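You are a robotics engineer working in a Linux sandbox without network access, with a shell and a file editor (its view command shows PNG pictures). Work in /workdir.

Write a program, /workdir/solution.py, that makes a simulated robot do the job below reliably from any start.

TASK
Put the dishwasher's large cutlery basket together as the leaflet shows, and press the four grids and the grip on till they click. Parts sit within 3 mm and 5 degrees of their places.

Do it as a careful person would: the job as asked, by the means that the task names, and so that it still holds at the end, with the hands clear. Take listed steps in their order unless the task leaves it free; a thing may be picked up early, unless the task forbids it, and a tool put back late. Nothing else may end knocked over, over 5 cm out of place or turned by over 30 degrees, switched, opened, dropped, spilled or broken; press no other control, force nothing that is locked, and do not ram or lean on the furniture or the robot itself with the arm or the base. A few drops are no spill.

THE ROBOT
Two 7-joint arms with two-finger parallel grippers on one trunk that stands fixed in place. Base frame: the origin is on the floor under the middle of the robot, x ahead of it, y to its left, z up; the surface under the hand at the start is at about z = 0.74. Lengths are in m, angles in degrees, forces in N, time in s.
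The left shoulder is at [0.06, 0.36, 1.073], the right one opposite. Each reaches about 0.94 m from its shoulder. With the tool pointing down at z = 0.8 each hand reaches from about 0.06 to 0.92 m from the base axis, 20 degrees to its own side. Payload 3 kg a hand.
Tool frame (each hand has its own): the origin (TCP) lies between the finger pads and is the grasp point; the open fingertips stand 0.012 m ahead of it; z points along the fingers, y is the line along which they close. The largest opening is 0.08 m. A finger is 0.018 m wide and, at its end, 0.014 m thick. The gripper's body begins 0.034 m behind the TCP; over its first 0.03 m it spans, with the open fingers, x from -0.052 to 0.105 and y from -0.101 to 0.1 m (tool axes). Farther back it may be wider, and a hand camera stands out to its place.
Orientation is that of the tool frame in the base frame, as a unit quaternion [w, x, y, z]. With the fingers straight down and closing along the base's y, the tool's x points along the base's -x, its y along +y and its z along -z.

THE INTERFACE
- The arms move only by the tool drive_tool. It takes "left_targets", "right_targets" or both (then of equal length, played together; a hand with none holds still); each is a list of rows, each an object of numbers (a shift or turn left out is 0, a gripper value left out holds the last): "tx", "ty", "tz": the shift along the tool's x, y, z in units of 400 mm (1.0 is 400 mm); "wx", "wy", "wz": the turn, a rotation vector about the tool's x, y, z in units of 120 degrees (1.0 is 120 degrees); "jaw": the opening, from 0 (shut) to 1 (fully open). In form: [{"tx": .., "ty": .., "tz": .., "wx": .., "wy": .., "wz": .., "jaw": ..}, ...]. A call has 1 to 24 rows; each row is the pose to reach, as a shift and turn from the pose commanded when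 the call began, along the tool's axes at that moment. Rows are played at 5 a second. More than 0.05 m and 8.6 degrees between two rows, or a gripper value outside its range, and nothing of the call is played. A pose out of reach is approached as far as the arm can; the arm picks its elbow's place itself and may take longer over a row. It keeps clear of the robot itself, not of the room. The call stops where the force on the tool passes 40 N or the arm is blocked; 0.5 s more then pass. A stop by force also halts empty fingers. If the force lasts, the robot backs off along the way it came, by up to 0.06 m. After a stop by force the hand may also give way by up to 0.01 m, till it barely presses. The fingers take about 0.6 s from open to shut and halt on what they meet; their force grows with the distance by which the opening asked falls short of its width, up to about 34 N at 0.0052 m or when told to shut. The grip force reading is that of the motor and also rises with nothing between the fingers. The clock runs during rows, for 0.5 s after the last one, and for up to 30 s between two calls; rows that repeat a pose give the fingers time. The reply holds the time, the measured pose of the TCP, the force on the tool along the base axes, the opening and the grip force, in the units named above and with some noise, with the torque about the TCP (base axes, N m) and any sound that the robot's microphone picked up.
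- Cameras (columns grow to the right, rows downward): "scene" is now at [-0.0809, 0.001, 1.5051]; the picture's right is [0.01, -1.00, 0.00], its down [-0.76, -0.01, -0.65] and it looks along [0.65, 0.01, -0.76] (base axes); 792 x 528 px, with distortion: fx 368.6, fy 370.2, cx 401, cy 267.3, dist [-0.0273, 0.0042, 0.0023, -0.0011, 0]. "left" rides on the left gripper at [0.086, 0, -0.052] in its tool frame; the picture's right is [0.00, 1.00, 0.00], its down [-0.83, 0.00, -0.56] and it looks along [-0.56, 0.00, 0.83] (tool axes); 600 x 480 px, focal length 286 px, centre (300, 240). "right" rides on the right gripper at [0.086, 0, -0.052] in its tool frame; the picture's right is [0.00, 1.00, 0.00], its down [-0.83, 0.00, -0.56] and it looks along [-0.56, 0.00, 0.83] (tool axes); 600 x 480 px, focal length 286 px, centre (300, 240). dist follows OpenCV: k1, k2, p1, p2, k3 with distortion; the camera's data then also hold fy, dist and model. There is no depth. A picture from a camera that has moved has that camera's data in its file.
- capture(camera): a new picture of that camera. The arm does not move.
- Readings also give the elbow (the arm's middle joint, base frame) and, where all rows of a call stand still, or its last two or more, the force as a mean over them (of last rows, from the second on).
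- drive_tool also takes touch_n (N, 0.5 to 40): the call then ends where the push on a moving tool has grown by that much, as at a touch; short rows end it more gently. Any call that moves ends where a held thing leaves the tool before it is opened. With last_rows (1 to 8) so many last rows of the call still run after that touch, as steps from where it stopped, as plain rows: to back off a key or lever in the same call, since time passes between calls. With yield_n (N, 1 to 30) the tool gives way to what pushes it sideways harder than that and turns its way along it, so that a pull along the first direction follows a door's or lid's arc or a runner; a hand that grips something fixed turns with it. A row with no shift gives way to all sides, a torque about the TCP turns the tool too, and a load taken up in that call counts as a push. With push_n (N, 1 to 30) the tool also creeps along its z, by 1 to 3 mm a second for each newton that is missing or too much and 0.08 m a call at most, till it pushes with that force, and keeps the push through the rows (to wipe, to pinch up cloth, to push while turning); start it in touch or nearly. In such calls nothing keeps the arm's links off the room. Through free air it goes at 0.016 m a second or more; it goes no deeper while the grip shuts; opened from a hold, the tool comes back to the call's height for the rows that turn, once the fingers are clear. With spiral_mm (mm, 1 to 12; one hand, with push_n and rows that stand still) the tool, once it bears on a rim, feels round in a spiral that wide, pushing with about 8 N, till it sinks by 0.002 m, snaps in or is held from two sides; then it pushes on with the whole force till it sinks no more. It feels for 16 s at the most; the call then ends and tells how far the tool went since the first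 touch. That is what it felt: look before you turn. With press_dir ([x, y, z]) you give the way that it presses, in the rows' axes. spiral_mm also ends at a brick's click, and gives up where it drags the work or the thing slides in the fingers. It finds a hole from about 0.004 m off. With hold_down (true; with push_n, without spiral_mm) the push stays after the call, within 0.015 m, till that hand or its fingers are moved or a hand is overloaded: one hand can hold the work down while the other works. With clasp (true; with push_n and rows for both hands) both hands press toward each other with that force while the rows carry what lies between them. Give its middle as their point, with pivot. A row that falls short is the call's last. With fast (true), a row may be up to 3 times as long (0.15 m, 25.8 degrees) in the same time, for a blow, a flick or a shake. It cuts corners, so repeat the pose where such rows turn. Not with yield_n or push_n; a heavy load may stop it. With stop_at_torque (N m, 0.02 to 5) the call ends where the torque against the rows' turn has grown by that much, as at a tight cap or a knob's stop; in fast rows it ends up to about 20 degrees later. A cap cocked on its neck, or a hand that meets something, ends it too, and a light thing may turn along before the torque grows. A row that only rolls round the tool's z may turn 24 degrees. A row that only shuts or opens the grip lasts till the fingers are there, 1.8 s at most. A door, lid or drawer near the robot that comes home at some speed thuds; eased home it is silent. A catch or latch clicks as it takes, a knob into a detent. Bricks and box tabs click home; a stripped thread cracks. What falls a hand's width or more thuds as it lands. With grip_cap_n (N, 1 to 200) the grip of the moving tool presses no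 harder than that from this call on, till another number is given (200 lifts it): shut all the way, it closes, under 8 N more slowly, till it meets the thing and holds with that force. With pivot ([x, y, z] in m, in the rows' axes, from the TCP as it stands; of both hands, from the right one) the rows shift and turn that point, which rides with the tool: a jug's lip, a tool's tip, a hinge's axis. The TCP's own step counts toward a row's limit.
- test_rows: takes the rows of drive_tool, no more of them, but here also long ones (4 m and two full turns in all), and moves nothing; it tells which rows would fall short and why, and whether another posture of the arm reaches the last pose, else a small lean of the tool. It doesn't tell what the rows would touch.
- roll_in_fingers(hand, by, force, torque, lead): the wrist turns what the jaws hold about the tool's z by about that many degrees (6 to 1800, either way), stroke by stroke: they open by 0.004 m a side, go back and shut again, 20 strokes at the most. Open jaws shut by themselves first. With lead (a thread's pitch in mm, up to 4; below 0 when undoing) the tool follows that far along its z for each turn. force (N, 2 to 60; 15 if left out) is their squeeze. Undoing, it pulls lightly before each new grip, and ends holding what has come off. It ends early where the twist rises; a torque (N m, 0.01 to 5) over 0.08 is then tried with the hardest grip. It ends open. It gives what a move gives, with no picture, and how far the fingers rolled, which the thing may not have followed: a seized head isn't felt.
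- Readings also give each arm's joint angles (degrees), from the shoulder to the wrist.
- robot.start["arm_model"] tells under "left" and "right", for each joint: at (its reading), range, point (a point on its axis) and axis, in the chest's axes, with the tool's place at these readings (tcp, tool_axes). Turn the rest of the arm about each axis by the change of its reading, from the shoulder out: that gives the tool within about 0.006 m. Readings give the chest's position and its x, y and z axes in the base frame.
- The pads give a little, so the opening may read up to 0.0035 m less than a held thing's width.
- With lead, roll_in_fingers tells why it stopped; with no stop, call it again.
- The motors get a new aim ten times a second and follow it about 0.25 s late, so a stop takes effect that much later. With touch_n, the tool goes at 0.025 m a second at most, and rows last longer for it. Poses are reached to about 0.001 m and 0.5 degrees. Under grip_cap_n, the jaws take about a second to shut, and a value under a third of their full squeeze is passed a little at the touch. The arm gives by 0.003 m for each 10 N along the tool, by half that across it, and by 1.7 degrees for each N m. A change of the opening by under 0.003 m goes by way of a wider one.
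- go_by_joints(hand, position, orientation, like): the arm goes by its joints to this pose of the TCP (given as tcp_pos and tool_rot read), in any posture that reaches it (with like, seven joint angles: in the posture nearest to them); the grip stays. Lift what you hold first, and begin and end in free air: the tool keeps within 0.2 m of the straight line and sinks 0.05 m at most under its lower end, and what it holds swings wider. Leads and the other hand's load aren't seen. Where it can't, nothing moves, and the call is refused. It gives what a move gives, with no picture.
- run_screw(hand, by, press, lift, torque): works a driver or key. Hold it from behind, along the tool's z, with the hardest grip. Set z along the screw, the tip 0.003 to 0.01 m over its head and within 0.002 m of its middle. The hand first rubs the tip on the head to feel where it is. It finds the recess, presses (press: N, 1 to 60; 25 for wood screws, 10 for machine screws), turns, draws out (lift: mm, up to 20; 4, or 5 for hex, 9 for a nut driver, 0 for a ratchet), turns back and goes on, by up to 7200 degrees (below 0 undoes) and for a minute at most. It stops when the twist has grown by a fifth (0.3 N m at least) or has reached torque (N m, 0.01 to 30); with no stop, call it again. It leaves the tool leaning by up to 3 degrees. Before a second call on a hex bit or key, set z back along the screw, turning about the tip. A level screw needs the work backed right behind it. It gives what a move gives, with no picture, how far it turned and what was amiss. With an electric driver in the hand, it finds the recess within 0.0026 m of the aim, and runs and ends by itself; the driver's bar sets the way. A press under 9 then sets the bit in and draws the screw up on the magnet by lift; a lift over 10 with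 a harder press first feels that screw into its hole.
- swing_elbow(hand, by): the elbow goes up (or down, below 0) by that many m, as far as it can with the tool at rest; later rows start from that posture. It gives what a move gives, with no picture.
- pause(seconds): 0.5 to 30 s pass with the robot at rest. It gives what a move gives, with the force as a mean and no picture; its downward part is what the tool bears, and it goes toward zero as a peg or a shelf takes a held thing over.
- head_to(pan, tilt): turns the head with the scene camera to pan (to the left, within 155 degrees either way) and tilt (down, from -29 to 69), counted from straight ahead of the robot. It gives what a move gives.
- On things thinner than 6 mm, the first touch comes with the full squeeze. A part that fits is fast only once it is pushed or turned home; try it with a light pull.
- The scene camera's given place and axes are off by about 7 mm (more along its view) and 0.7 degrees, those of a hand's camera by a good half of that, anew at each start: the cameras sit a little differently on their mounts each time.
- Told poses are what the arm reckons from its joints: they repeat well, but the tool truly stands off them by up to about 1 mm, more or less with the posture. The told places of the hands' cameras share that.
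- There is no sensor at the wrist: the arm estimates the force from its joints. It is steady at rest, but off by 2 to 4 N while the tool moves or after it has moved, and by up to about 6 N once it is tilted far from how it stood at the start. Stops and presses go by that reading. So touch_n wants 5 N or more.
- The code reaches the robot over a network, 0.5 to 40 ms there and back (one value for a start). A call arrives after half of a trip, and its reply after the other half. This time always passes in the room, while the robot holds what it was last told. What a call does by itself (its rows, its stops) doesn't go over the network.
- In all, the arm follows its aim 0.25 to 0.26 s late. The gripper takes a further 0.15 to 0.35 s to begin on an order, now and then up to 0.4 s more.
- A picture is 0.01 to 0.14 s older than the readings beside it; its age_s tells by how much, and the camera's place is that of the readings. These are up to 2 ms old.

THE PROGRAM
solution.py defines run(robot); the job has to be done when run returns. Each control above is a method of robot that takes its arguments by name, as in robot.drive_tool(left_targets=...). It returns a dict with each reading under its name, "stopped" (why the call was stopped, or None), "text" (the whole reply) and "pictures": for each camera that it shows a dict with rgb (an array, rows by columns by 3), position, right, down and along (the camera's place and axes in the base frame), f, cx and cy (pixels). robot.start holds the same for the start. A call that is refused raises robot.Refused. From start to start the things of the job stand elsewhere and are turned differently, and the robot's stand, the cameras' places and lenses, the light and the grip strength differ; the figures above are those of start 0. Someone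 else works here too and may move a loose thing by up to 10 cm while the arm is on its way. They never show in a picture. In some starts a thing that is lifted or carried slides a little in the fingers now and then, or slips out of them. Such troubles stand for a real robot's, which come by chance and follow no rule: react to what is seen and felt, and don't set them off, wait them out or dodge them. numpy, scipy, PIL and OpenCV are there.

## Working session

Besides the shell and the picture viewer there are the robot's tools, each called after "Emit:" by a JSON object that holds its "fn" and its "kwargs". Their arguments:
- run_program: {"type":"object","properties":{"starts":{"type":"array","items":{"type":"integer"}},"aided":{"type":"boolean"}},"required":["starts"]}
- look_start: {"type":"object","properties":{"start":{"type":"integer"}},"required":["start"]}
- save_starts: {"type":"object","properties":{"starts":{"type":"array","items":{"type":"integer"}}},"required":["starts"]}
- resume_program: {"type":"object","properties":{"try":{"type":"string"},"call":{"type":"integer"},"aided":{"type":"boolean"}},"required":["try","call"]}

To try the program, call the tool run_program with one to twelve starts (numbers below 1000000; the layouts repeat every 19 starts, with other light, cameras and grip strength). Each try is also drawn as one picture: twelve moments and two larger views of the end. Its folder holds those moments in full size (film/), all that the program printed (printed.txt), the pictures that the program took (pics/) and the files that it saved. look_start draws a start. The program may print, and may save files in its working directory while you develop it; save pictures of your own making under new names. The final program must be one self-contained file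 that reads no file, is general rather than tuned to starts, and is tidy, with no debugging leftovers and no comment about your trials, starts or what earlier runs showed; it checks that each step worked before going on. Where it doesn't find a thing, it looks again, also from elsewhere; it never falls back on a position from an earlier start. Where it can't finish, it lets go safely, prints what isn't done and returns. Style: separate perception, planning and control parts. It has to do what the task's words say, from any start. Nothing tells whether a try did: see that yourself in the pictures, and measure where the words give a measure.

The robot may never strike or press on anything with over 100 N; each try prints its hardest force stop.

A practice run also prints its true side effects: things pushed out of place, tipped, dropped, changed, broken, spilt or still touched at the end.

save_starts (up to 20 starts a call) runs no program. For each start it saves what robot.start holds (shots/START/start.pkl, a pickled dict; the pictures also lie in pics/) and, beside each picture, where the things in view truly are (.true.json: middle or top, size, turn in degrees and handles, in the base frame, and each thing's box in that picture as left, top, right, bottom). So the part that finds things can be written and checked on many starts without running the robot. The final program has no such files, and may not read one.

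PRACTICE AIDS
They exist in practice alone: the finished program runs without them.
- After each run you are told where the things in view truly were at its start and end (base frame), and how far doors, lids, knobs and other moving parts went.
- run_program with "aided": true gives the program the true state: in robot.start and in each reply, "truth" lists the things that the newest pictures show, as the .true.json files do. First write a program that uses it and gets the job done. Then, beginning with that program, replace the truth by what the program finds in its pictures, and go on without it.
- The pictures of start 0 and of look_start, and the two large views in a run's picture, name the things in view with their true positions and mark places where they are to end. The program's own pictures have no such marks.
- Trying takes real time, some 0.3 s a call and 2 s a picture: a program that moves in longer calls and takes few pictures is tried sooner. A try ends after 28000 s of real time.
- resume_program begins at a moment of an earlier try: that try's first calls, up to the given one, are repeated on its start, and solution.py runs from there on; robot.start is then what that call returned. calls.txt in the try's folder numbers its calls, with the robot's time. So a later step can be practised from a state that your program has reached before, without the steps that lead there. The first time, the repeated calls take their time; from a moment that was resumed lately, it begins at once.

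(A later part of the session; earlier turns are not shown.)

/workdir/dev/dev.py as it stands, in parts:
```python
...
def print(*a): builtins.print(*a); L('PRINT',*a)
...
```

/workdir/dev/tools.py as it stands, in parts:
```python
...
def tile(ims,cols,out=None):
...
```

Emit:
{"fn": "run_program", "kwargs": {"starts": [120,121,122,123,124,125,126,127,128,129,130,131]}}

```text
start 120: the program ran to its end; ended at 556 s after 304 calls; force stops 0; side effects: none; picture: runs/032_start120/film.png
truly, at the start (base frame, m): large cutlery basket middle [0.535, 0.018, 0.786], turned -152.0 degrees; handle wall middle [0.578, 0.362, 0.808], turned -88.0 degrees; small divider middle [0.671, 0.42, 0.788], turned -88.0 degrees; small divider middle [0.674, 0.31, 0.788], turned -88.0 degrees; small divider middle [0.766, 0.423, 0.788], turned -88.0 degrees; small divider middle [0.769, 0.313, 0.788], turned -88.0 degrees; spoon grid middle [0.513, -0.317, 0.755], turned 47.0 degrees; spoon grid middle [0.578, -0.154, 0.752], turned 128.0 degrees; spoon grid middle [0.688, -0.458, 0.756], turned -100.0 degrees; spoon grid middle [0.728, -0.064, 0.752], turned -7.0 degrees; handle grip middle [0.607, -0.375, 0.752], turned 145.0 degrees; parts tray middle [0.703, -0.402, 0.746], turned -100.0 degrees; parts tray middle [0.683, 0.366, 0.754], turned -88.0 degrees
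truly, at the end (base frame, m): large cutlery basket middle [0.536, 0.017, 0.786], turned -152.0 degrees; handle wall middle [0.536, 0.016, 0.808], turned 28.0 degrees; small divider middle [0.554, 0.062, 0.788], turned -62.0 degrees; small divider middle [0.518, -0.029, 0.788], turned -62.0 degrees; small divider middle [0.584, 0.007, 0.788], turned -61.0 degrees; small divider middle [0.488, 0.027, 0.788], turned -62.0 degrees; spoon grid middle [0.486, -0.046, 0.838], turned 28.0 degrees; spoon grid middle [0.586, 0.08, 0.838], turned 29.0 degrees; spoon grid middle [0.616, 0.024, 0.838], turned 28.0 degrees; spoon grid middle [0.456, 0.009, 0.838], turned 29.0 degrees; handle grip middle [0.536, 0.016, 0.87], turned -152.0 degrees
The basket is put together.

start 121: the program ran to its end; ended at 652 s after 299 calls; force stops 0; side effects: none; picture: runs/032_start121/film.png
truly, at the start (base frame, m): large cutlery basket middle [0.65, -0.012, 0.786], turned -119.0 degrees; handle wall middle [0.582, 0.38, 0.808], turned -94.0 degrees; small divider middle [0.681, 0.428, 0.788], turned -94.0 degrees; small divider middle [0.673, 0.318, 0.788], turned -94.0 degrees; small divider middle [0.776, 0.421, 0.788], turned -94.0 degrees; small divider middle [0.768, 0.311, 0.788], turned -94.0 degrees; spoon grid middle [0.796, -0.297, 0.756], turned 4.0 degrees; spoon grid middle [0.694, -0.226, 0.755], turned -83.0 degrees; spoon grid middle [0.557, -0.323, 0.758], turned 60.0 degrees; spoon grid middle [0.603, -0.472, 0.757], turned -163.0 degrees; handle grip middle [0.696, -0.432, 0.752], turned -97.0 degrees; parts tray middle [0.722, -0.392, 0.746], turned -88.0 degrees; parts tray middle [0.687, 0.372, 0.754], turned -94.0 degrees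; cutlery basket leaflet middle [0.935, -0.004, 0.873], turned -86.0 degrees
truly, at the end (base frame, m): large cutlery basket middle [0.649, -0.016, 0.786], turned -120.0 degrees; handle wall middle [0.649, -0.015, 0.808], turned -120.0 degrees; small divider middle [0.64, 0.032, 0.788], turned 150.0 degrees; small divider middle [0.603, -0.032, 0.788], turned -30.0 degrees; small divider middle [0.694, 0.001, 0.788], turned -30.0 degrees; small divider middle [0.658, -0.064, 0.788], turned -30.0 degrees; spoon grid middle [0.639, -0.095, 0.838], turned 60.0 degrees; spoon grid middle [0.658, 0.064, 0.838], turned -120.0 degrees; spoon grid middle [0.713, 0.032, 0.838], turned 60.0 degrees; spoon grid middle [0.585, -0.064, 0.838], turned -120.0 degrees; handle grip middle [0.649, -0.015, 0.87], turned -120.0 degrees
truly, parts that move: teal mailer left inner wall turns from 90 (shut) to 0 (open) degrees: 0 at the start, 0 to 0 on the way, 0 at the end
The basket is put together.

start 122: the program ran to its end; ended at 787 s after 328 calls; force stops 0; side effects: none; picture: runs/032_start122/film.png
truly, at the start (base frame, m): large cutlery basket middle [0.702, -0.067, 0.786], turned -81.0 degrees; handle wall middle [0.634, 0.312, 0.808], turned -93.0 degrees; small divider middle [0.732, 0.361, 0.788], turned -93.0 degrees; small divider middle [0.726, 0.251, 0.788], turned -93.0 degrees; small divider middle [0.827, 0.356, 0.788], turned -93.0 degrees; small divider middle [0.821, 0.246, 0.788], turned -93.0 degrees; spoon grid middle [0.868, -0.467, 0.758], turned 5.0 degrees; spoon grid middle [0.552, -0.122, 0.752], turned -117.0 degrees; spoon grid middle [0.658, -0.521, 0.756], turned 99.0 degrees; spoon grid middle [0.544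, -0.515, 0.756], turned -1.0 degrees; handle grip middle [0.502, -0.237, 0.748], turned -111.0 degrees; parts tray middle [0.726, -0.435, 0.746], turned -89.0 degrees
truly, at the end (base frame, m): large cutlery basket middle [0.706, -0.069, 0.786], turned -81.0 degrees; handle wall middle [0.706, -0.069, 0.808], turned -81.0 degrees; small divider middle [0.743, -0.1, 0.788], turned 9.0 degrees; small divider middle [0.681, -0.11, 0.788], turned 9.0 degrees; small divider middle [0.669, -0.037, 0.788], turned 9.0 degrees; small divider middle [0.731, -0.027, 0.788], turned 9.0 degrees; spoon grid middle [0.663, -0.001, 0.838], turned -81.0 degrees; spoon grid middle [0.725, 0.009, 0.838], turned -81.0 degrees; spoon grid middle [0.686, -0.146, 0.838], turned -81.0 degrees; spoon grid middle [0.748, -0.136, 0.838], turned 99.0 degrees; handle grip middle [0.706, -0.069, 0.87], turned -82.0 degrees
truly, parts that move: door lever turns from 0 (shut) to 40 (open) degrees: -0 at the start, -0 to -0 on the way, -0 at the end; teal mailer left inner wall turns from 90 (shut) to 0 (open) degrees: 0 at the start, 0 to 0 on the way, 0 at the end
The basket is put together.

start 123: the program ran to its end; ended at 559 s after 309 calls; force stops 0; side effects: none; picture: runs/032_start123/film.png
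truly, at the start (base frame, m): large cutlery basket middle [0.644, 0.096, 0.786], turned -6.0 degrees; handle wall middle [0.607, 0.436, 0.808], turned -79.0 degrees; small divider middle [0.69, 0.508, 0.788], turned -79.0 degrees; small divider middle [0.711, 0.4, 0.788], turned -79.0 degrees; small divider middle [0.783, 0.526, 0.788], turned -79.0 degrees; small divider middle [0.804, 0.418, 0.788], turned -79.0 degrees; spoon grid middle [0.765, -0.232, 0.757], turned 77.0 degrees; spoon grid middle [0.701, -0.356, 0.756], turned 95.0 degrees; spoon grid middle [0.826, -0.405, 0.756], turned 0.0 degrees; spoon grid middle [0.607, -0.098, 0.752], turned 84.0 degrees; handle grip middle [0.441, -0.324, 0.748], turned 68.0 degrees; parts tray middle [0.744, -0.32, 0.746], turned -91.0 degrees; parts tray middle [0.71, 0.456, 0.754], turned -79.0 degrees
truly, at the end (base frame, m): large cutlery basket middle [0.645, 0.096, 0.786], turned -8.0 degrees; handle wall middle [0.645, 0.096, 0.808], turned -8.0 degrees; small divider middle [0.612, 0.132, 0.788], turned -98.0 degrees; small divider middle [0.677, 0.06, 0.788], turned -98.0 degrees; small divider middle [0.604, 0.069, 0.788], turned -98.0 degrees; small divider middle [0.686, 0.122, 0.788], turned -98.0 degrees; spoon grid middle [0.576, 0.137, 0.838], turned -8.0 degrees; spoon grid middle [0.567, 0.074, 0.838], turned -8.0 degrees; spoon grid middle [0.714, 0.055, 0.838], turned 172.0 degrees; spoon grid middle [0.722, 0.117, 0.838], turned 172.0 degrees; handle grip middle [0.645, 0.096, 0.87], turned -8.0 degrees
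Trying again: a grid isn't where it was.
The basket is put together.

start 124: the program ran to its end; ended at 1325 s after 510 calls; force stops 0; side effects: none; picture: runs/032_start124/film.png
truly, at the start (base frame, m): large cutlery basket middle [0.755, 0.006, 0.786], turned 97.0 degrees; handle wall middle [0.611, 0.357, 0.808], turned -94.0 degrees; small divider middle [0.709, 0.405, 0.788], turned -94.0 degrees; small divider middle [0.701, 0.295, 0.788], turned -94.0 degrees; small divider middle [0.804, 0.397, 0.788], turned -94.0 degrees; small divider middle [0.796, 0.288, 0.788], turned -94.0 degrees; spoon grid middle [0.833, -0.338, 0.756], turned 36.0 degrees; spoon grid middle [0.548, 0.034, 0.752], turned -43.0 degrees; spoon grid middle [0.541, -0.271, 0.755], turned 38.0 degrees; spoon grid middle [0.541, -0.427, 0.755], turned 53.0 degrees; handle grip middle [0.645, -0.371, 0.752], turned -24.0 degrees; parts tray middle [0.741, -0.4, 0.746], turned -92.0 degrees; parts tray middle [0.715, 0.349, 0.754], turned -94.0 degrees
truly, at the end (base frame, m): large cutlery basket middle [0.756, 0.001, 0.786], turned 97.0 degrees; handle wall middle [0.756, 0.001, 0.808], turned -83.0 degrees; small divider middle [0.783, 0.042, 0.788], turned 7.0 degrees; small divider middle [0.72, 0.034, 0.788], turned 6.0 degrees; small divider middle [0.792, -0.032, 0.788], turned 7.0 degrees; small divider middle [0.729, -0.039, 0.788], turned 6.0 degrees; spoon grid middle [0.733, -0.075, 0.838], turned 96.0 degrees; spoon grid middle [0.779, 0.078, 0.838], turned -83.0 degrees; spoon grid middle [0.796, -0.068, 0.838], turned 97.0 degrees; spoon grid middle [0.716, 0.071, 0.838], turned 96.0 degrees; handle grip middle [0.756, 0.001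, 0.87], turned 96.0 degrees
Trying again: a grid isn't where it was.
Trying again: the grid can't be lined up with its seat.
Trying again: the grid can't be lined up with its seat.
Trying again: the grid can't be lined up with its seat.
The basket is put together.

start 125: the program ran to its end; ended at 604 s after 313 calls; force stops 0; side effects: none; picture: runs/032_start125/film.png
truly, at the start (base frame, m): large cutlery basket middle [0.463, 0.083, 0.786], turned 105.0 degrees; handle wall middle [0.549, 0.405, 0.808], turned -95.0 degrees; small divider middle [0.649, 0.451, 0.788], turned -95.0 degrees; small divider middle [0.639, 0.342, 0.788], turned -95.0 degrees; small divider middle [0.743, 0.443, 0.788], turned -95.0 degrees; small divider middle [0.734, 0.333, 0.788], turned -95.0 degrees; spoon grid middle [0.759, -0.327, 0.756], turned -80.0 degrees; spoon grid middle [0.525, -0.189, 0.758], turned -75.0 degrees; spoon grid middle [0.658, -0.412, 0.758], turned 156.0 degrees; spoon grid middle [0.451, -0.324, 0.756], turned 103.0 degrees; handle grip middle [0.741, -0.235, 0.752], turned -4.0 degrees; parts tray middle [0.631, -0.283, 0.746], turned -85.0 degrees; parts tray middle [0.654, 0.395, 0.754], turned -95.0 degrees
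truly, at the end (base frame, m): large cutlery basket middle [0.462, 0.081, 0.786], turned 105.0 degrees; handle wall middle [0.462, 0.081, 0.808], turned 105.0 degrees; small divider middle [0.483, 0.125, 0.788], turned -165.0 degrees; small divider middle [0.442, 0.037, 0.788], turned 15.0 degrees; small divider middle [0.422, 0.109, 0.788], turned -165.0 degrees; small divider middle [0.502, 0.054, 0.788], turned 15.0 degrees; spoon grid middle [0.413, 0.144, 0.838], turned -75.0 degrees; spoon grid middle [0.451, 0.002, 0.838], turned -75.0 degrees; spoon grid middle [0.512, 0.018, 0.838], turned -75.0 degrees; spoon grid middle [0.474, 0.161, 0.838], turned 105.0 degrees; handle grip middle [0.462, 0.081, 0.87], turned 105.0 degrees; dish soap bar middle [0.605, -0.7, 0.748], turned -87.0 degrees
The basket is put together.

start 126: the program ran to its end; ended at 864 s after 393 calls; force stops 1, the hardest at 40 N; side effects: none; picture: runs/032_start126/film.png
truly, at the start (base frame, m): large cutlery basket middle [0.75, 0.207, 0.786], turned -68.0 degrees; handle wall middle [0.625, 0.528, 0.808], turned -96.0 degrees; small divider middle [0.724, 0.573, 0.788], turned -96.0 degrees; small divider middle [0.714, 0.464, 0.788], turned -96.0 degrees; small divider middle [0.819, 0.564, 0.788], turned -96.0 degrees; small divider middle [0.808, 0.454, 0.788], turned -96.0 degrees; spoon grid middle [0.81, -0.175, 0.756], turned 104.0 degrees; spoon grid middle [0.894, -0.284, 0.757], turned -166.0 degrees; spoon grid middle [0.538, -0.073, 0.752], turned -109.0 degrees; spoon grid middle [0.677, -0.329, 0.758], turned 97.0 degrees; handle grip middle [0.803, -0.037, 0.748], turned -92.0 degrees; parts tray middle [0.775, -0.225, 0.746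], turned -90.0 degrees
truly, at the end (base frame, m): large cutlery basket middle [0.751, 0.21, 0.786], turned -67.0 degrees; handle wall middle [0.751, 0.211, 0.808], turned 113.0 degrees; small divider middle [0.795, 0.189, 0.788], turned -157.0 degrees; small divider middle [0.737, 0.164, 0.788], turned -157.0 degrees; small divider middle [0.708, 0.233, 0.788], turned -157.0 degrees; small divider middle [0.766, 0.257, 0.788], turned -157.0 degrees; spoon grid middle [0.752, 0.29, 0.838], turned -67.0 degrees; spoon grid middle [0.694, 0.266, 0.838], turned -67.0 degrees; spoon grid middle [0.809, 0.155, 0.838], turned -67.0 degrees; spoon grid middle [0.751, 0.13, 0.838], turned -67.0 degrees; handle grip middle [0.751, 0.211, 0.87], turned 113.0 degrees
truly, parts that move: teal mailer left inner wall turns from 90 (shut) to 0 (open) degrees: 0 at the start, 0 to 0 on the way, 0 at the end
Trying again: a grid isn't where it was.
Trying again: a grid isn't where it was.
The basket is put together.

start 127: the program ran to its end; ended at 548 s after 305 calls; force stops 0; side effects: none; picture: runs/032_start127/film.png
truly, at the start (base frame, m): large cutlery basket middle [0.596, 0.09, 0.786], turned -8.0 degrees; handle wall middle [0.568, 0.478, 0.808], turned -94.0 degrees; small divider middle [0.666, 0.526, 0.788], turned -94.0 degrees; small divider middle [0.659, 0.416, 0.788], turned -94.0 degrees; small divider middle [0.761, 0.52, 0.788], turned -94.0 degrees; small divider middle [0.754, 0.41, 0.788], turned -94.0 degrees; spoon grid middle [0.575, -0.126, 0.755], turned -62.0 degrees; spoon grid middle [0.678, -0.057, 0.752], turned 7.0 degrees; spoon grid middle [0.759, -0.367, 0.756], turned -112.0 degrees; spoon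 grid middle [0.582, -0.441, 0.756], turned 179.0 degrees; handle grip middle [0.559, -0.328, 0.752], turned -167.0 degrees; parts tray middle [0.673, -0.295, 0.746], turned -90.0 degrees
truly, at the end (base frame, m): large cutlery basket middle [0.597, 0.088, 0.786], turned -8.0 degrees; handle wall middle [0.597, 0.088, 0.808], turned 172.0 degrees; small divider middle [0.638, 0.114, 0.788], turned 82.0 degrees; small divider middle [0.556, 0.062, 0.788], turned -98.0 degrees; small divider middle [0.629, 0.052, 0.788], turned 82.0 degrees; small divider middle [0.565, 0.124, 0.788], turned -98.0 degrees; spoon grid middle [0.666, 0.047, 0.838], turned 172.0 degrees; spoon grid middle [0.52, 0.067, 0.838], turned -7.0 degrees; spoon grid middle [0.528, 0.129, 0.838], turned 172.0 degrees; spoon grid middle [0.675, 0.109, 0.838], turned -8.0 degrees; handle grip middle [0.597, 0.088, 0.87], turned 172.0 degrees; dish soap bar middle [0.605, -0.65, 0.748], turned -87.0 degrees; parts tray middle [0.672, 0.471, 0.754], turned -94.0 degrees
truly, parts that move: door lever turns from 0 (shut) to 40 (open) degrees: -0 at the start, -0 to -0 on the way, -0 at the end; teal mailer left inner wall turns from 90 (shut) to 0 (open) degrees: 0 at the start, 0 to 0 on the way, 0 at the end; teal mailer left wall top turns from 90 (shut) to 0 (open) degrees: 0 at the start, 0 to 0 on the way, 0 at the end
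The basket is put together.

start 128: the program ran to its end; ended at 564 s after 327 calls; force stops 0; side effects: none; picture: runs/032_start128/film.png
truly, at the start (base frame, m): large cutlery basket middle [0.645, 0.187, 0.786], turned -93.0 degrees; handle wall middle [0.592, 0.484, 0.808], turned -88.0 degrees; small divider middle [0.684, 0.543, 0.788], turned -88.0 degrees; small divider middle [0.689, 0.433, 0.788], turned -88.0 degrees; small divider middle [0.779, 0.547, 0.788], turned -88.0 degrees; small divider middle [0.784, 0.437, 0.788], turned -88.0 degrees; spoon grid middle [0.755, -0.203, 0.757], turned -97.0 degrees; spoon grid middle [0.54, 0.0, 0.752], turned 86.0 degrees; spoon grid middle [0.65, -0.298, 0.756], turned -11.0 degrees; spoon grid middle [0.694, -0.008, 0.752], turned 96.0 degrees; handle grip middle [0.428, -0.04, 0.748], turned 2.0 degrees; parts tray middle [0.632, -0.255, 0.746], turned -83.0 degrees; parts tray middle [0.696, 0.488, 0.754], turned -88.0 degrees
truly, at the end (base frame, m): large cutlery basket middle [0.644, 0.186, 0.786], turned -92.0 degrees; handle wall middle [0.645, 0.186, 0.808], turned 88.0 degrees; small divider middle [0.677, 0.223, 0.788], turned 178.0 degrees; small divider middle [0.612, 0.151, 0.788], turned -2.0 degrees; small divider middle [0.614, 0.225, 0.788], turned 178.0 degrees; small divider middle [0.674, 0.149, 0.788], turned -2.0 degrees; spoon grid middle [0.615, 0.261, 0.838], turned 88.0 degrees; spoon grid middle [0.678, 0.259, 0.838], turned 88.0 degrees; spoon grid middle [0.673, 0.112, 0.838], turned 88.0 degrees; spoon grid middle [0.61, 0.114, 0.838], turned 88.0 degrees; handle grip middle [0.645, 0.186, 0.87], turned -92.0 degrees; dish soap bar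 middle [0.605, -0.6, 0.748], turned -87.0 degrees; teal mailer left inner wall middle [0.481, -0.761, 0.741], turned to 0.0 degrees (shut 90.0, open 0.0); teal mailer left wall top middle [0.481, -0.8, 0.741], turned to 0.0 degrees (shut 90.0, open 0.0)
truly, parts that move: teal mailer left inner wall turns from 90 (shut) to 0 (open) degrees: 0 at the start, 0 to 0 on the way, 0 at the end; door lever turns from 0 (shut) to 40 (open) degrees: -0 at the start, -0 to -0 on the way, -0 at the end; teal mailer left wall top turns from 90 (shut) to 0 (open) degrees: 0 at the start, 0 to 0 on the way, 0 at the end
Trying again: the fingers didn't get hold of the grid.
Trying again: a grid isn't where it was.
The basket is put together.

start 129: the program ran to its end; ended at 602 s after 339 calls; force stops 0; side effects: none; picture: runs/032_start129/film.png
truly, at the start (base frame, m): large cutlery basket middle [0.654, 0.111, 0.786], turned -98.0 degrees; handle wall middle [0.599, 0.456, 0.808], turned -81.0 degrees; small divider middle [0.684, 0.525, 0.788], turned -81.0 degrees; small divider middle [0.702, 0.417, 0.788], turned -81.0 degrees; small divider middle [0.778, 0.54, 0.788], turned -81.0 degrees; small divider middle [0.796, 0.432, 0.788], turned -81.0 degrees; spoon grid middle [0.59, -0.261, 0.756], turned 15.0 degrees; spoon grid middle [0.475, 0.097, 0.752], turned 43.0 degrees; spoon grid middle [0.642, -0.134, 0.756], turned -78.0 degrees; spoon grid middle [0.599, -0.349, 0.756], turned -87.0 degrees; handle grip middle [0.802, -0.352, 0.752], turned -156.0 degrees; parts tray middle [0.691, -0.287, 0.746], turned -87.0 degrees; parts tray middle [0.703, 0.473, 0.754], turned -81.0 degrees; cutlery basket leaflet middle [0.92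, 0.075, 0.873], turned -90.0 degrees
truly, at the end (base frame, m): large cutlery basket middle [0.656, 0.108, 0.786], turned -99.0 degrees; handle wall middle [0.656, 0.108, 0.808], turned -99.0 degrees; small divider middle [0.631, 0.149, 0.788], turned -8.0 degrees; small divider middle [0.682, 0.066, 0.788], turned -9.0 degrees; small divider middle [0.693, 0.139, 0.788], turned -9.0 degrees; small divider middle [0.62, 0.076, 0.788], turned -8.0 degrees; spoon grid middle [0.676, 0.03, 0.838], turned 81.0 degrees; spoon grid middle [0.636, 0.185, 0.838], turned -98.0 degrees; spoon grid middle [0.614, 0.039, 0.838], turned -99.0 degrees; spoon grid middle [0.698, 0.176, 0.838], turned 82.0 degrees; handle grip middle [0.656, 0.108, 0.87], turned -98.0 degrees; dish soap bar middle [0.605, -0.65, 0.748], turned -87.0 degrees
truly, parts that move: door lever turns from 0 (shut) to 40 (open) degrees: -0 at the start, -0 to -0 on the way, -0 at the end
Trying again: a grip isn't where it was.
The basket is put together.

start 130: the program ran to its end; ended at 611 s after 301 calls; force stops 0; side effects: none; picture: runs/032_start130/film.png
truly, at the start (base frame, m): large cutlery basket middle [0.504, 0.062, 0.786], turned -149.0 degrees; handle wall middle [0.603, 0.337, 0.808], turned -87.0 degrees; small divider middle [0.695, 0.397, 0.788], turned -87.0 degrees; small divider middle [0.701, 0.287, 0.788], turned -87.0 degrees; small divider middle [0.789, 0.402, 0.788], turned -87.0 degrees; small divider middle [0.795, 0.292, 0.788], turned -87.0 degrees; spoon grid middle [0.618, -0.506, 0.758], turned 142.0 degrees; spoon grid middle [0.651, -0.191, 0.752], turned 177.0 degrees; spoon grid middle [0.799, -0.426, 0.757], turned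 165.0 degrees; spoon grid middle [0.417, -0.19, 0.752], turned -162.0 degrees; handle grip middle [0.596, -0.345, 0.752], turned 132.0 degrees; parts tray middle [0.675, -0.375, 0.746], turned -90.0 degrees; parts tray middle [0.708, 0.343, 0.754], turned -87.0 degrees
truly, at the end (base frame, m): large cutlery basket middle [0.501, 0.064, 0.786], turned -150.0 degrees; handle wall middle [0.502, 0.064, 0.808], turned 30.0 degrees; small divider middle [0.517, 0.11, 0.788], turned -60.0 degrees; small divider middle [0.485, 0.018, 0.788], turned -60.0 degrees; small divider middle [0.549, 0.056, 0.788], turned -60.0 degrees; small divider middle [0.453, 0.073, 0.788], turned -60.0 degrees; spoon grid middle [0.549, 0.128, 0.838], turned 29.0 degrees; spoon grid middle [0.581, 0.074, 0.838], turned -150.0 degrees; spoon grid middle [0.422, 0.055, 0.838], turned -150.0 degrees; spoon grid middle [0.453, 0.0, 0.838], turned -150.0 degrees; handle grip middle [0.502, 0.064, 0.87], turned -149.0 degrees
truly, parts that move: door lever turns from 0 (shut) to 40 (open) degrees: -0 at the start, -0 to -0 on the way, -0 at the end; teal mailer left inner wall turns from 90 (shut) to 0 (open) degrees: 0 at the start, 0 to 0 on the way, 0 at the end
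The basket is put together.

start 131: the program ran to its end; ended at 663 s after 300 calls; force stops 0; side effects: none; picture: runs/032_start131/film.png
truly, at the start (base frame, m): large cutlery basket middle [0.442, 0.047, 0.786], turned 101.0 degrees; handle wall middle [0.549, 0.483, 0.808], turned -102.0 degrees; small divider middle [0.653, 0.516, 0.788], turned -102.0 degrees; small divider middle [0.63, 0.409, 0.788], turned -102.0 degrees; small divider middle [0.746, 0.497, 0.788], turned -102.0 degrees; small divider middle [0.723, 0.389, 0.788], turned -102.0 degrees; spoon grid middle [0.756, -0.05, 0.752], turned -177.0 degrees; spoon grid middle [0.641, 0.068, 0.752], turned 50.0 degrees; spoon grid middle [0.714, -0.24, 0.757], turned -154.0 degrees; spoon grid middle [0.558, -0.331, 0.757], turned -139.0 degrees; handle grip middle [0.772, -0.399, 0.752], turned 15.0 degrees; parts tray middle [0.691, -0.319, 0.746], turned -107.0 degrees; parts tray middle [0.651, 0.461, 0.754], turned -102.0 degrees; cutlery basket leaflet middle [0.92, 0.075, 0.873], turned -90.0 degrees
truly, at the end (base frame, m): large cutlery basket middle [0.44, 0.046, 0.786], turned 101.0 degrees; handle wall middle [0.44, 0.045, 0.808], turned 101.0 degrees; small divider middle [0.478, 0.016, 0.788], turned -169.0 degrees; small divider middle [0.463, 0.088, 0.788], turned -169.0 degrees; small divider middle [0.416, 0.004, 0.788], turned -169.0 degrees; small divider middle [0.402, 0.076, 0.788], turned -169.0 degrees; spoon grid middle [0.395, 0.112, 0.838], turned -79.0 degrees; spoon grid middle [0.485, -0.02, 0.838], turned 102.0 degrees; spoon grid middle [0.424, -0.032, 0.838], turned -79.0 degrees; spoon grid middle [0.457, 0.125, 0.838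], turned -79.0 degrees; handle grip middle [0.44, 0.045, 0.87], turned 102.0 degrees; dish soap bar middle [0.605, -0.65, 0.748], turned -87.0 degrees; parts tray middle [0.651, 0.461, 0.754], turned -102.0 degrees
The basket is put together.
```

```bash
cd /workdir; ls runs/032_start126 runs/032_start126/film; awk '{printf "%s:%s:%s ", $1, $2, substr($4,1,3)}' runs/032_start126/calls.txt | fold -w 4000; echo; grep -il "force" runs/032_start126/*.txt runs/032_start126/*.json
```

```text
runs/032_start126:
calls.txt
film
film.png
pics
printed.txt
solution.py

runs/032_start126/film:
00_0s.png
01_10s.png
02_88s.png
03_153s.png
04_221s.png
05_282s.png
06_341s.png
07_427s.png
08_507s.png
09_598s.png
10_744s.png
11_864s.png
1:0.1:tes 2:2.0:dri 3:2.1:tes 4:5.2:dri 5:5.3:cap 6:10.5:tes 7:13.8:dri 8:13.9:cap 9:33.3:tes 10:37.2:dri 11:37.2:tes 12:40.2:dri 13:40.2:cap 14:64.6:tes 15:67.1:dri 16:67.1:cap 17:87.7:tes 18:90.0:dri 19:90.0:cap 20:108.2:tes 21:110.1:dri 22:110.2:cap 23:126.7:tes 24:128.7:dri 25:128.7:cap 26:153.2:tes 27:155.8:dri 28:155.8:cap 29:178.4:tes 30:181.0:dri 31:181.0:cap 32:201.8:tes 33:204.4:dri 34:204.4:cap 35:204.6:tes 36:207.2:dri 37:207.3:tes 38:209.8:dri 39:209.8:cap 40:209.9:tes 41:211.8:dri 42:211.9:cap 43:221.1:tes 44:224.0:dri 45:224.1:cap 46:224.1:tes 47:226.5:dri 48:226.5:cap 49:226.7:tes 50:231.6:dri 51:231.7:tes 52:234.8:dri 53:234.8:cap 54:234.9:tes 55:238.1:dri 56:238.1:cap 57:251.9:tes 58:255.9:dri 59:255.9:cap 60:266.8:tes 61:269.2:dri 62:269.2:cap 63:271.9:tes 64:274.3:dri 65:274.3:cap 66:278.4:tes 67:279.4:dri 68:281.7:dri 69:282.9:dri 70:284.0:dri 71:284.1:tes 72:289.4:dri 73:290.8:dri 74:290.9:tes 75:295.2:dri 76:295.2:cap 77:295.3:cap 78:303.3:tes 79:306.3:dri 80:308.0:dri 81:308.1:tes 82:309.2:dri 83:309.3:cap 84:309.3:cap 85:320.1:dri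 86:321.7:dri 87:322.9:dri 88:322.9:tes 89:324.1:dri 90:324.1:cap 91:324.1:cap 92:328.3:tes 93:331.7:dri 94:331.7:cap 95:340.6:tes 96:343.1:dri 97:343.2:cap 98:344.2:tes 99:346.3:dri 100:346.4:cap 101:348.0:tes 102:349.5:dri 103:351.9:dri 104:353.0:dri 105:354.2:dri 106:354.2:tes 107:358.4:dri 108:358.4:tes 109:359.8:dri 110:359.8:cap 111:359.9:cap 112:381.3:tes 113:384.2:dri 114:388.2:dri 115:389.3:dri 116:390.5:dri 117:390.5:cap 118:390.6:cap 119:394.5:tes 120:397.0:dri 121:397.1:cap 122:398.1:tes 123:400.2:dri 124:400.2:cap 125:401.9:tes 126:403.4:dri 127:405.7:dri 128:406.9:dri 129:408.0:dri 130:408.1:tes 131:413.2:dri 132:413.3:tes 133:416.9:dri 134:416.9:tes 135:421.8:dri 136:421.9:cap 137:421.9:cap 138:426.6:tes 139:429.4:dri 140:433.3:dri 141:434.4:dri 142:435.6:dri 143:435.7:cap 144:435.7:cap 145:439.1:tes 146:441.8:dri 147:441.9:cap 148:442.8:tes 149:445.2:dri 150:445.2:cap 151:446.9:tes 152:448.3:dri 153:450.7:dri 154:451.8:dri 155:453.0:dri 156:453.0:tes 157:456.6:dri 158:456.6:tes 159:458.8:dri 160:458.8:cap 161:458.9:cap 162:464.5:tes 163:467.4:dri 164:471.4:dri 165:472.5:dri 166:473.7:dri 167:473.7:cap 168:473.8:cap 169:478.4:tes 170:481.1:dri 171:481.1:cap 172:482.1:tes 173:484.5:dri 174:484.5:cap 175:486.3:tes 176:487.7:dri 177:490.1:dri 178:491.2:dri 179:492.4:dri 180:492.5:tes 181:497.8:dri 182:497.9:tes 183:501.8:dri 184:501.9:tes 185:507.0:dri 186:507.0:cap 187:507.1:cap 188:511.8:tes 189:514.8:dri 190:518.7:dri 191:519.9:dri 192:521.0:dri 193:521.1:cap 194:521.1:cap 195:525.3:tes 196:528.8:dri 197:528.8:cap 198:530.3:tes 199:532.4:dri 200:532.5:cap 201:533.5:tes 202:536.9:dri 203:536.9:cap 204:537.4:tes 205:540.2:dri 206:540.2:tes 207:542.4:dri 208:542.4:cap 209:544.4:tes 210:547.3:dri 211:547.3:cap 212:548.6:tes 213:549.6:dri 214:549.6:cap 215:550.2:tes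 216:552.5:dri 217:552.5:cap 218:553.5:tes 219:555.0:dri 220:557.4:dri 221:558.5:dri 222:559.7:dri 223:559.7:tes 224:563.5:dri 225:563.6:tes 226:567.9:dri 227:567.9:cap 228:568.0:cap 229:583.4:tes 230:584.7:dri 231:584.8:cap 232:584.8:cap 233:589.2:tes 234:592.1:dri 235:595.1:dri 236:596.6:dri 237:597.8:dri 238:598.0:tes 239:602.3:dri 240:602.4:cap 241:602.9:tes 242:605.0:dri 243:605.1:cap 244:606.1:tes 245:607.1:dri 246:609.4:dri 247:611.1:dri 248:612.2:dri 249:612.4:tes 250:617.3:dri 251:617.4:tes 252:622.7:dri 253:625.5:dri 254:625.5:tes 255:630.5:dri 256:630.5:cap 257:630.5:cap 258:635.1:tes 259:638.1:dri 260:641.0:dri 261:643.0:dri 262:644.1:dri 263:644.3:tes 264:650.4:dri 265:651.1:dri 266:651.2:cap 267:651.6:tes 268:654.0:dri 269:654.0:cap 270:655.0:tes 271:656.4:dri 272:658.8:dri 273:660.0:dri 274:661.1:dri 275:661.2:tes 276:666.5:dri 277:669.3:dri 278:670.5:dri 279:671.6:dri 280:671.7:tes 281:676.4:dri 282:676.4:tes 283:679.9:dri 284:680.0:cap 285:680.4:tes 286:682.8:dri 287:682.8:cap 288:683.7:tes 289:685.2:dri 290:687.5:dri 291:688.7:dri 292:689.8:dri 293:689.9:tes 294:694.8:dri 295:694.9:tes 29
6:700.6:dri 297:700.6:cap 298:700.7:cap 299:703.8:tes 300:706.7:dri 301:709.5:dri 302:711.0:dri 303:712.2:dri 304:712.3:tes 305:716.9:dri 306:716.9:cap 307:717.4:tes 308:722.8:dri 309:727.9:dri 310:728.0:cap 311:728.9:tes 312:730.4:dri 313:732.7:dri 314:733.9:dri 315:735.0:dri 316:735.1:tes 317:740.4:dri 318:743.6:dri 319:746.4:dri 320:747.6:dri 321:748.7:dri 322:748.8:tes 323:753.4:dri 324:755.7:go_ 325:755.8:tes 326:758.9:dri 327:759.0:cap 328:759.4:tes 329:761.8:dri 330:761.8:cap 331:762.7:tes 332:763.6:dri 333:766.0:dri 334:767.1:dri 335:768.3:dri 336:768.3:tes 337:772.3:dri 338:772.4:tes 339:776.9:dri 340:776.9:cap 341:777.0:cap 342:779.3:tes 343:782.0:dri 344:785.2:dri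 345:786.2:dri 346:787.3:dri 347:787.4:tes 348:791.1:dri 349:791.2:cap 350:791.8:tes 351:795.0:dri 352:795.0:cap 353:795.2:tes 354:797.6:dri 355:797.6:cap 356:798.0:tes 357:799.5:dri 358:801.9:dri 359:803.1:dri 360:804.2:dri 361:804.3:tes 362:809.2:dri 363:811.9:dri 364:813.0:dri 365:814.1:dri 366:814.2:tes 367:819.5:dri 368:819.6:tes 369:822.5:dri 370:822.6:cap 371:822.8:tes 372:825.1:dri 373:825.2:cap 374:825.6:tes 375:827.1:dri 376:829.4:dri 377:830.6:dri 378:831.7:dri 379:831.8:tes 380:835.5:dri 381:835.6:tes 382:840.7:dri 383:840.7:cap 384:840.8:cap 385:849.5:tes 386:851.0:dri 387:854.0:dri 388:855.5:dri 389:856.7:dri 390:856.7:tes 391:860.3:dri 392:860.3:tes 393:864.5:dri grep: runs/032_start126/*.json: No such file or directory
```

View /workdir/runs/032_start126/film.png

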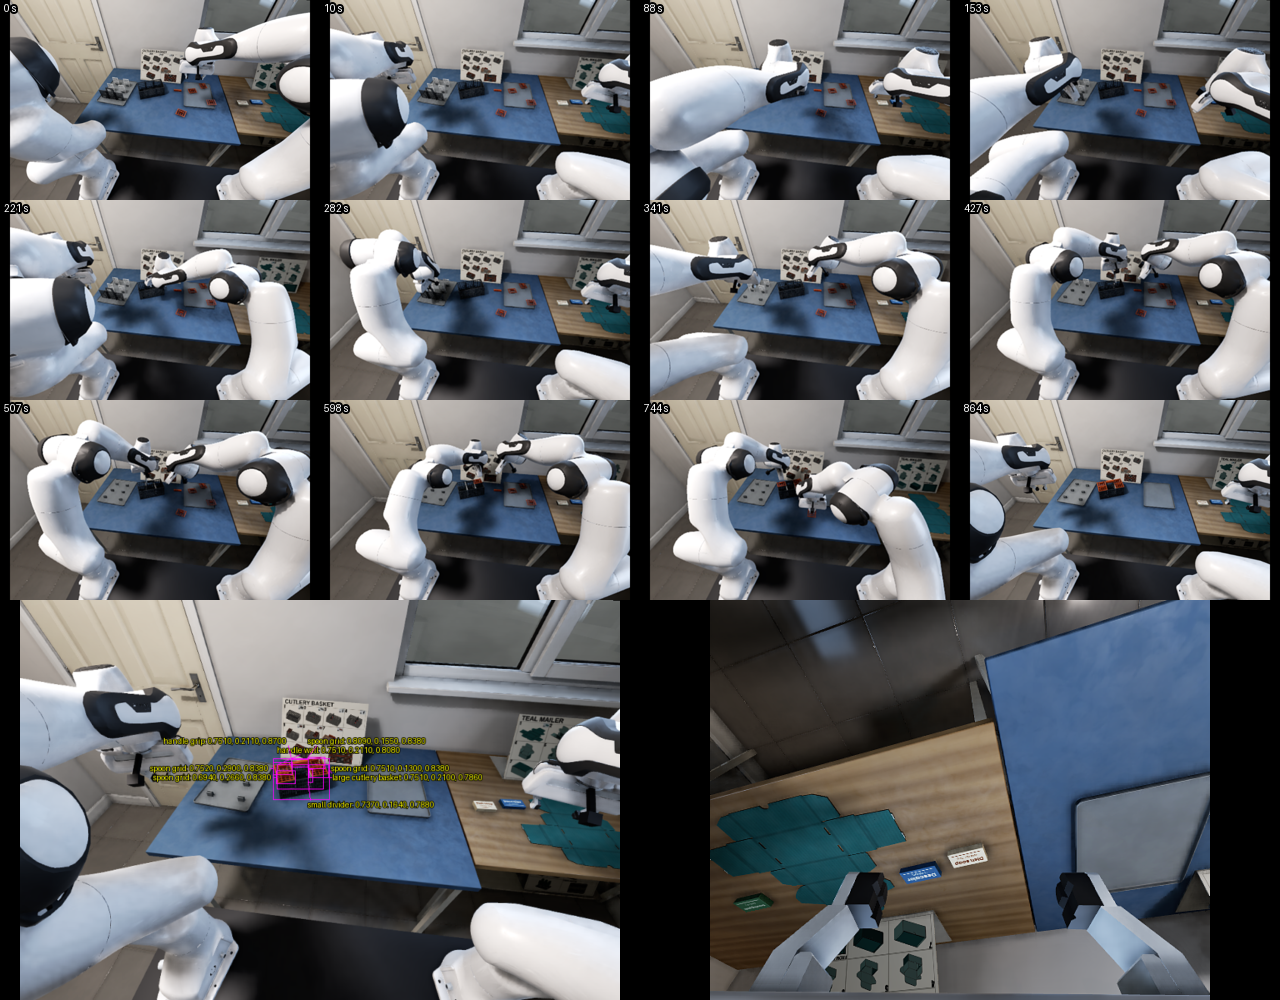

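```bash
cd /workdir; cat > solution.py <<'EOF'
def run(robot):
    print(robot.start["stopped"]); print(robot.start["text"][:900])
EOF
cd dev; python3 - <<'EOF'
from tools import *
d='/workdir/runs/032_start126/pics/'
fs=sorted(glob.glob(d+'*.png')); print([os.path.basename(f)[:-4] for f in fs[:18]])
ims=[cv2.resize(cv2.imread(f)[::-1,::-1],(480,384)) for f in fs[4:16]]
tile(ims,4,'b126')
EOF
```

```text
['000_left', '000_right', '000_scene', '006_scene', '010_right', '017_left', '021_right', '025_left', '029_right', '033_left', '037_right', '041_left', '045_right', '050_right', '053_right', '057_left', '060_left', '066_left']
```

Emit:
{"fn": "resume_program", "kwargs": {"try": "032_start126", "call": 261}}

```text
start 126: the program ran to its end; ended at 643 s after 0 calls; force stops 0; side effects: none; picture: runs/033_start126/film.png
truly, at the start (base frame, m): large cutlery basket middle [0.75, 0.207, 0.786], turned -68.0 degrees; handle wall middle [0.625, 0.528, 0.808], turned -96.0 degrees; small divider middle [0.724, 0.573, 0.788], turned -96.0 degrees; small divider middle [0.714, 0.464, 0.788], turned -96.0 degrees; small divider middle [0.819, 0.564, 0.788], turned -96.0 degrees; small divider middle [0.808, 0.454, 0.788], turned -96.0 degrees; spoon grid middle [0.81, -0.175, 0.756], turned 104.0 degrees; spoon grid middle [0.894, -0.284, 0.757], turned -166.0 degrees; spoon grid middle [0.538, -0.073, 0.752], turned -109.0 degrees; spoon grid middle [0.677, -0.329, 0.758], turned 97.0 degrees; handle grip middle [0.803, -0.037, 0.748], turned -92.0 degrees; parts tray middle [0.775, -0.225, 0.746], turned -90.0 degrees
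truly, at the end (base frame, m): large cutlery basket middle [0.751, 0.209, 0.786], turned -67.0 degrees; handle wall middle [0.752, 0.21, 0.808], turned 113.0 degrees; small divider middle [0.795, 0.188, 0.788], turned -157.0 degrees; small divider middle [0.737, 0.163, 0.788], turned -157.0 degrees; small divider middle [0.708, 0.232, 0.788], turned -157.0 degrees; small divider middle [0.766, 0.256, 0.788], turned -157.0 degrees; spoon grid middle [0.81, -0.175, 0.756], turned 104.0 degrees; spoon grid middle [0.809, 0.154, 0.838], turned -67.0 degrees; spoon grid middle [0.751, 0.129, 0.838], turned -67.0 degrees; handle grip middle [0.803, -0.037, 0.748], turned -92.0 degrees; cutlery basket leaflet middle [1.018, 0.142, 0.873], turned -92.0 degrees; parts tray middle [0.729, 0.517, 0.754], turned -96.0 degrees; parts tray middle [0.775, -0.225, 0.746], turned -90.0 degrees
truly, parts that move: teal mailer left inner wall turns from 90 (shut) to 0 (open) degrees: 0 at the start, 0 to 0 on the way, 0 at the end
None
time: 643.0
left_tcp_pos: [0.7828, 0.3183, 1.0128]
left_tool_rot: [0.137, 0.748, 0.628, -0.165]
left_contact_force: [0.2, -0.2, 0.4]
left_mean force: [0.18, -0.21, 0.35]
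left_ft_torque: [0.13, 0.06, -0.23]
left_finger_gap: 0.0796
left_grasp_force: 0.1
left_joint angles: [-2.7, 39.2, 0.0, 70.6, 24.7, 77.5, -109.7]
left_elbow: [0.3231, 0.3729, 1.2661]
right_tcp_pos: [0.7496, 0.1285, 0.8508]
right_tool_rot: [-0.04, 0.964, 0.191, 0.18]
right_contact_force: [0.0, 0.3, 0.0]
right_mean force: [-0.04, 0.26, 0.29]
right_ft_torque: [-0.1, -0.09, 0.18]
right_finger_gap: 0.0471
right_grasp_force: 0.2
right_joint angles: [25.7, 64.7, 17.5, 57.2, -28.6, 40.7, -153.1]
right_elbow: [0.3371, -0.199, 1.137]
right joints allow a turn about the tool's z of: [300.0, -60.0]
chest position: [-0.0002, -0.0, 1.0731]
chest axes: [[1.0, 0.0, 0.0], [0.0, 1.0, 0.0], [0.0, 0.0, 1.0]]
head pan, tilt: [6.7, 45.9]
```

View /workdir/pics/b126.png

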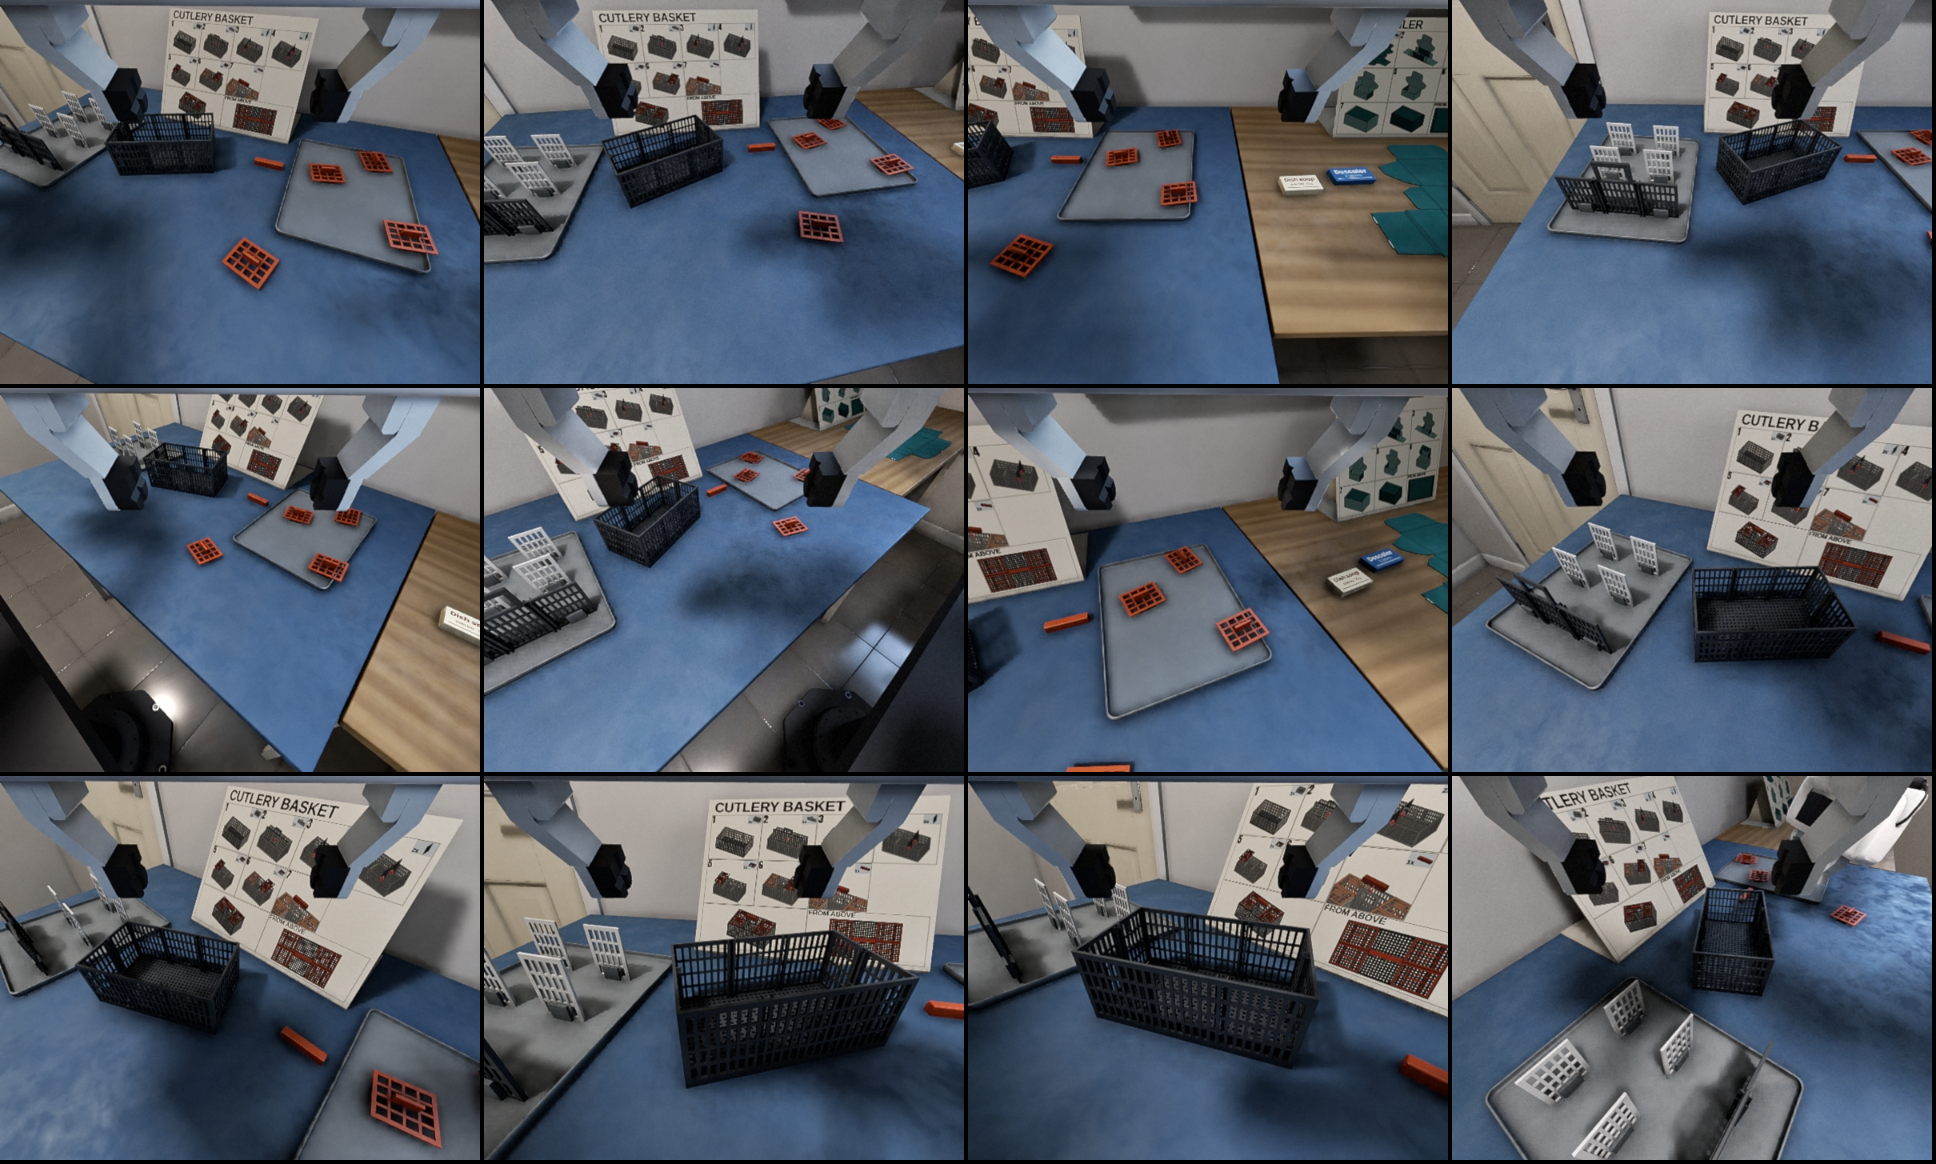

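Emit:
{"fn": "resume_program", "kwargs": {"try": "032_start126", "call": 323}}

```text
start 126: the program ran to its end; ended at 753 s after 0 calls; force stops 0; side effects: none; picture: runs/034_start126/film.png
truly, at the start (base frame, m): large cutlery basket middle [0.75, 0.207, 0.786], turned -68.0 degrees; handle wall middle [0.625, 0.528, 0.808], turned -96.0 degrees; small divider middle [0.724, 0.573, 0.788], turned -96.0 degrees; small divider middle [0.714, 0.464, 0.788], turned -96.0 degrees; small divider middle [0.819, 0.564, 0.788], turned -96.0 degrees; small divider middle [0.808, 0.454, 0.788], turned -96.0 degrees; spoon grid middle [0.81, -0.175, 0.756], turned 104.0 degrees; spoon grid middle [0.894, -0.284, 0.757], turned -166.0 degrees; spoon grid middle [0.538, -0.073, 0.752], turned -109.0 degrees; spoon grid middle [0.677, -0.329, 0.758], turned 97.0 degrees; handle grip middle [0.803, -0.037, 0.748], turned -92.0 degrees; parts tray middle [0.775, -0.225, 0.746], turned -90.0 degrees
truly, at the end (base frame, m): large cutlery basket middle [0.751, 0.21, 0.786], turned -67.0 degrees; handle wall middle [0.752, 0.21, 0.808], turned 113.0 degrees; small divider middle [0.795, 0.188, 0.788], turned -157.0 degrees; small divider middle [0.737, 0.164, 0.788], turned -157.0 degrees; small divider middle [0.708, 0.232, 0.788], turned -157.0 degrees; small divider middle [0.766, 0.256, 0.788], turned -157.0 degrees; spoon grid middle [0.751, 0.29, 0.838], turned -67.0 degrees; spoon grid middle [0.5, 0.0, 0.752], turned -1.0 degrees; spoon grid middle [0.809, 0.154, 0.838], turned -67.0 degrees; spoon grid middle [0.751, 0.13, 0.838], turned -67.0 degrees; handle grip middle [0.803, -0.037, 0.748], turned -92.0 degrees; parts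 tray middle [0.729, 0.517, 0.754], turned -96.0 degrees; cutlery basket leaflet middle [1.018, 0.142, 0.873], turned -92.0 degrees
None
time: 753.4
left_tcp_pos: [0.7519, 0.2888, 0.9046]
left_tool_rot: [0.007, 0.549, 0.836, -0.003]
left_contact_force: [1.4, -0.1, 0.6]
left_ft_torque: [0.23, 0.21, 0.0]
left_finger_gap: 0.0202
left_grasp_force: 0.0
left_joint angles: [1.0, 35.8, 5.7, 92.2, -3.3, 51.5, -59.0]
left_elbow: [0.3111, 0.347, 1.2811]
right_tcp_pos: [0.3801, -0.5196, 1.081]
right_tool_rot: [-0.003, 0.131, 0.991, -0.001]
right_contact_force: [1.1, 0.6, -0.8]
right_ft_torque: [-0.04, 0.18, 0.17]
right_finger_gap: 0.02
right_grasp_force: 0.0
right_joint angles: [29.6, -52.5, -47.1, 147.6, -36.6, 77.4, 20.9]
right_elbow: [-0.0991, -0.52, 1.31]
right joints allow a turn about the tool's z of: [190.0, -250.0]
chest position: [0.0, -0.0, 1.0731]
chest axes: [[1.0, -0.0002, -0.0002], [0.0002, 1.0, -0.0001], [0.0002, 0.0001, 1.0]]
head pan, tilt: [6.7, 45.9]
```

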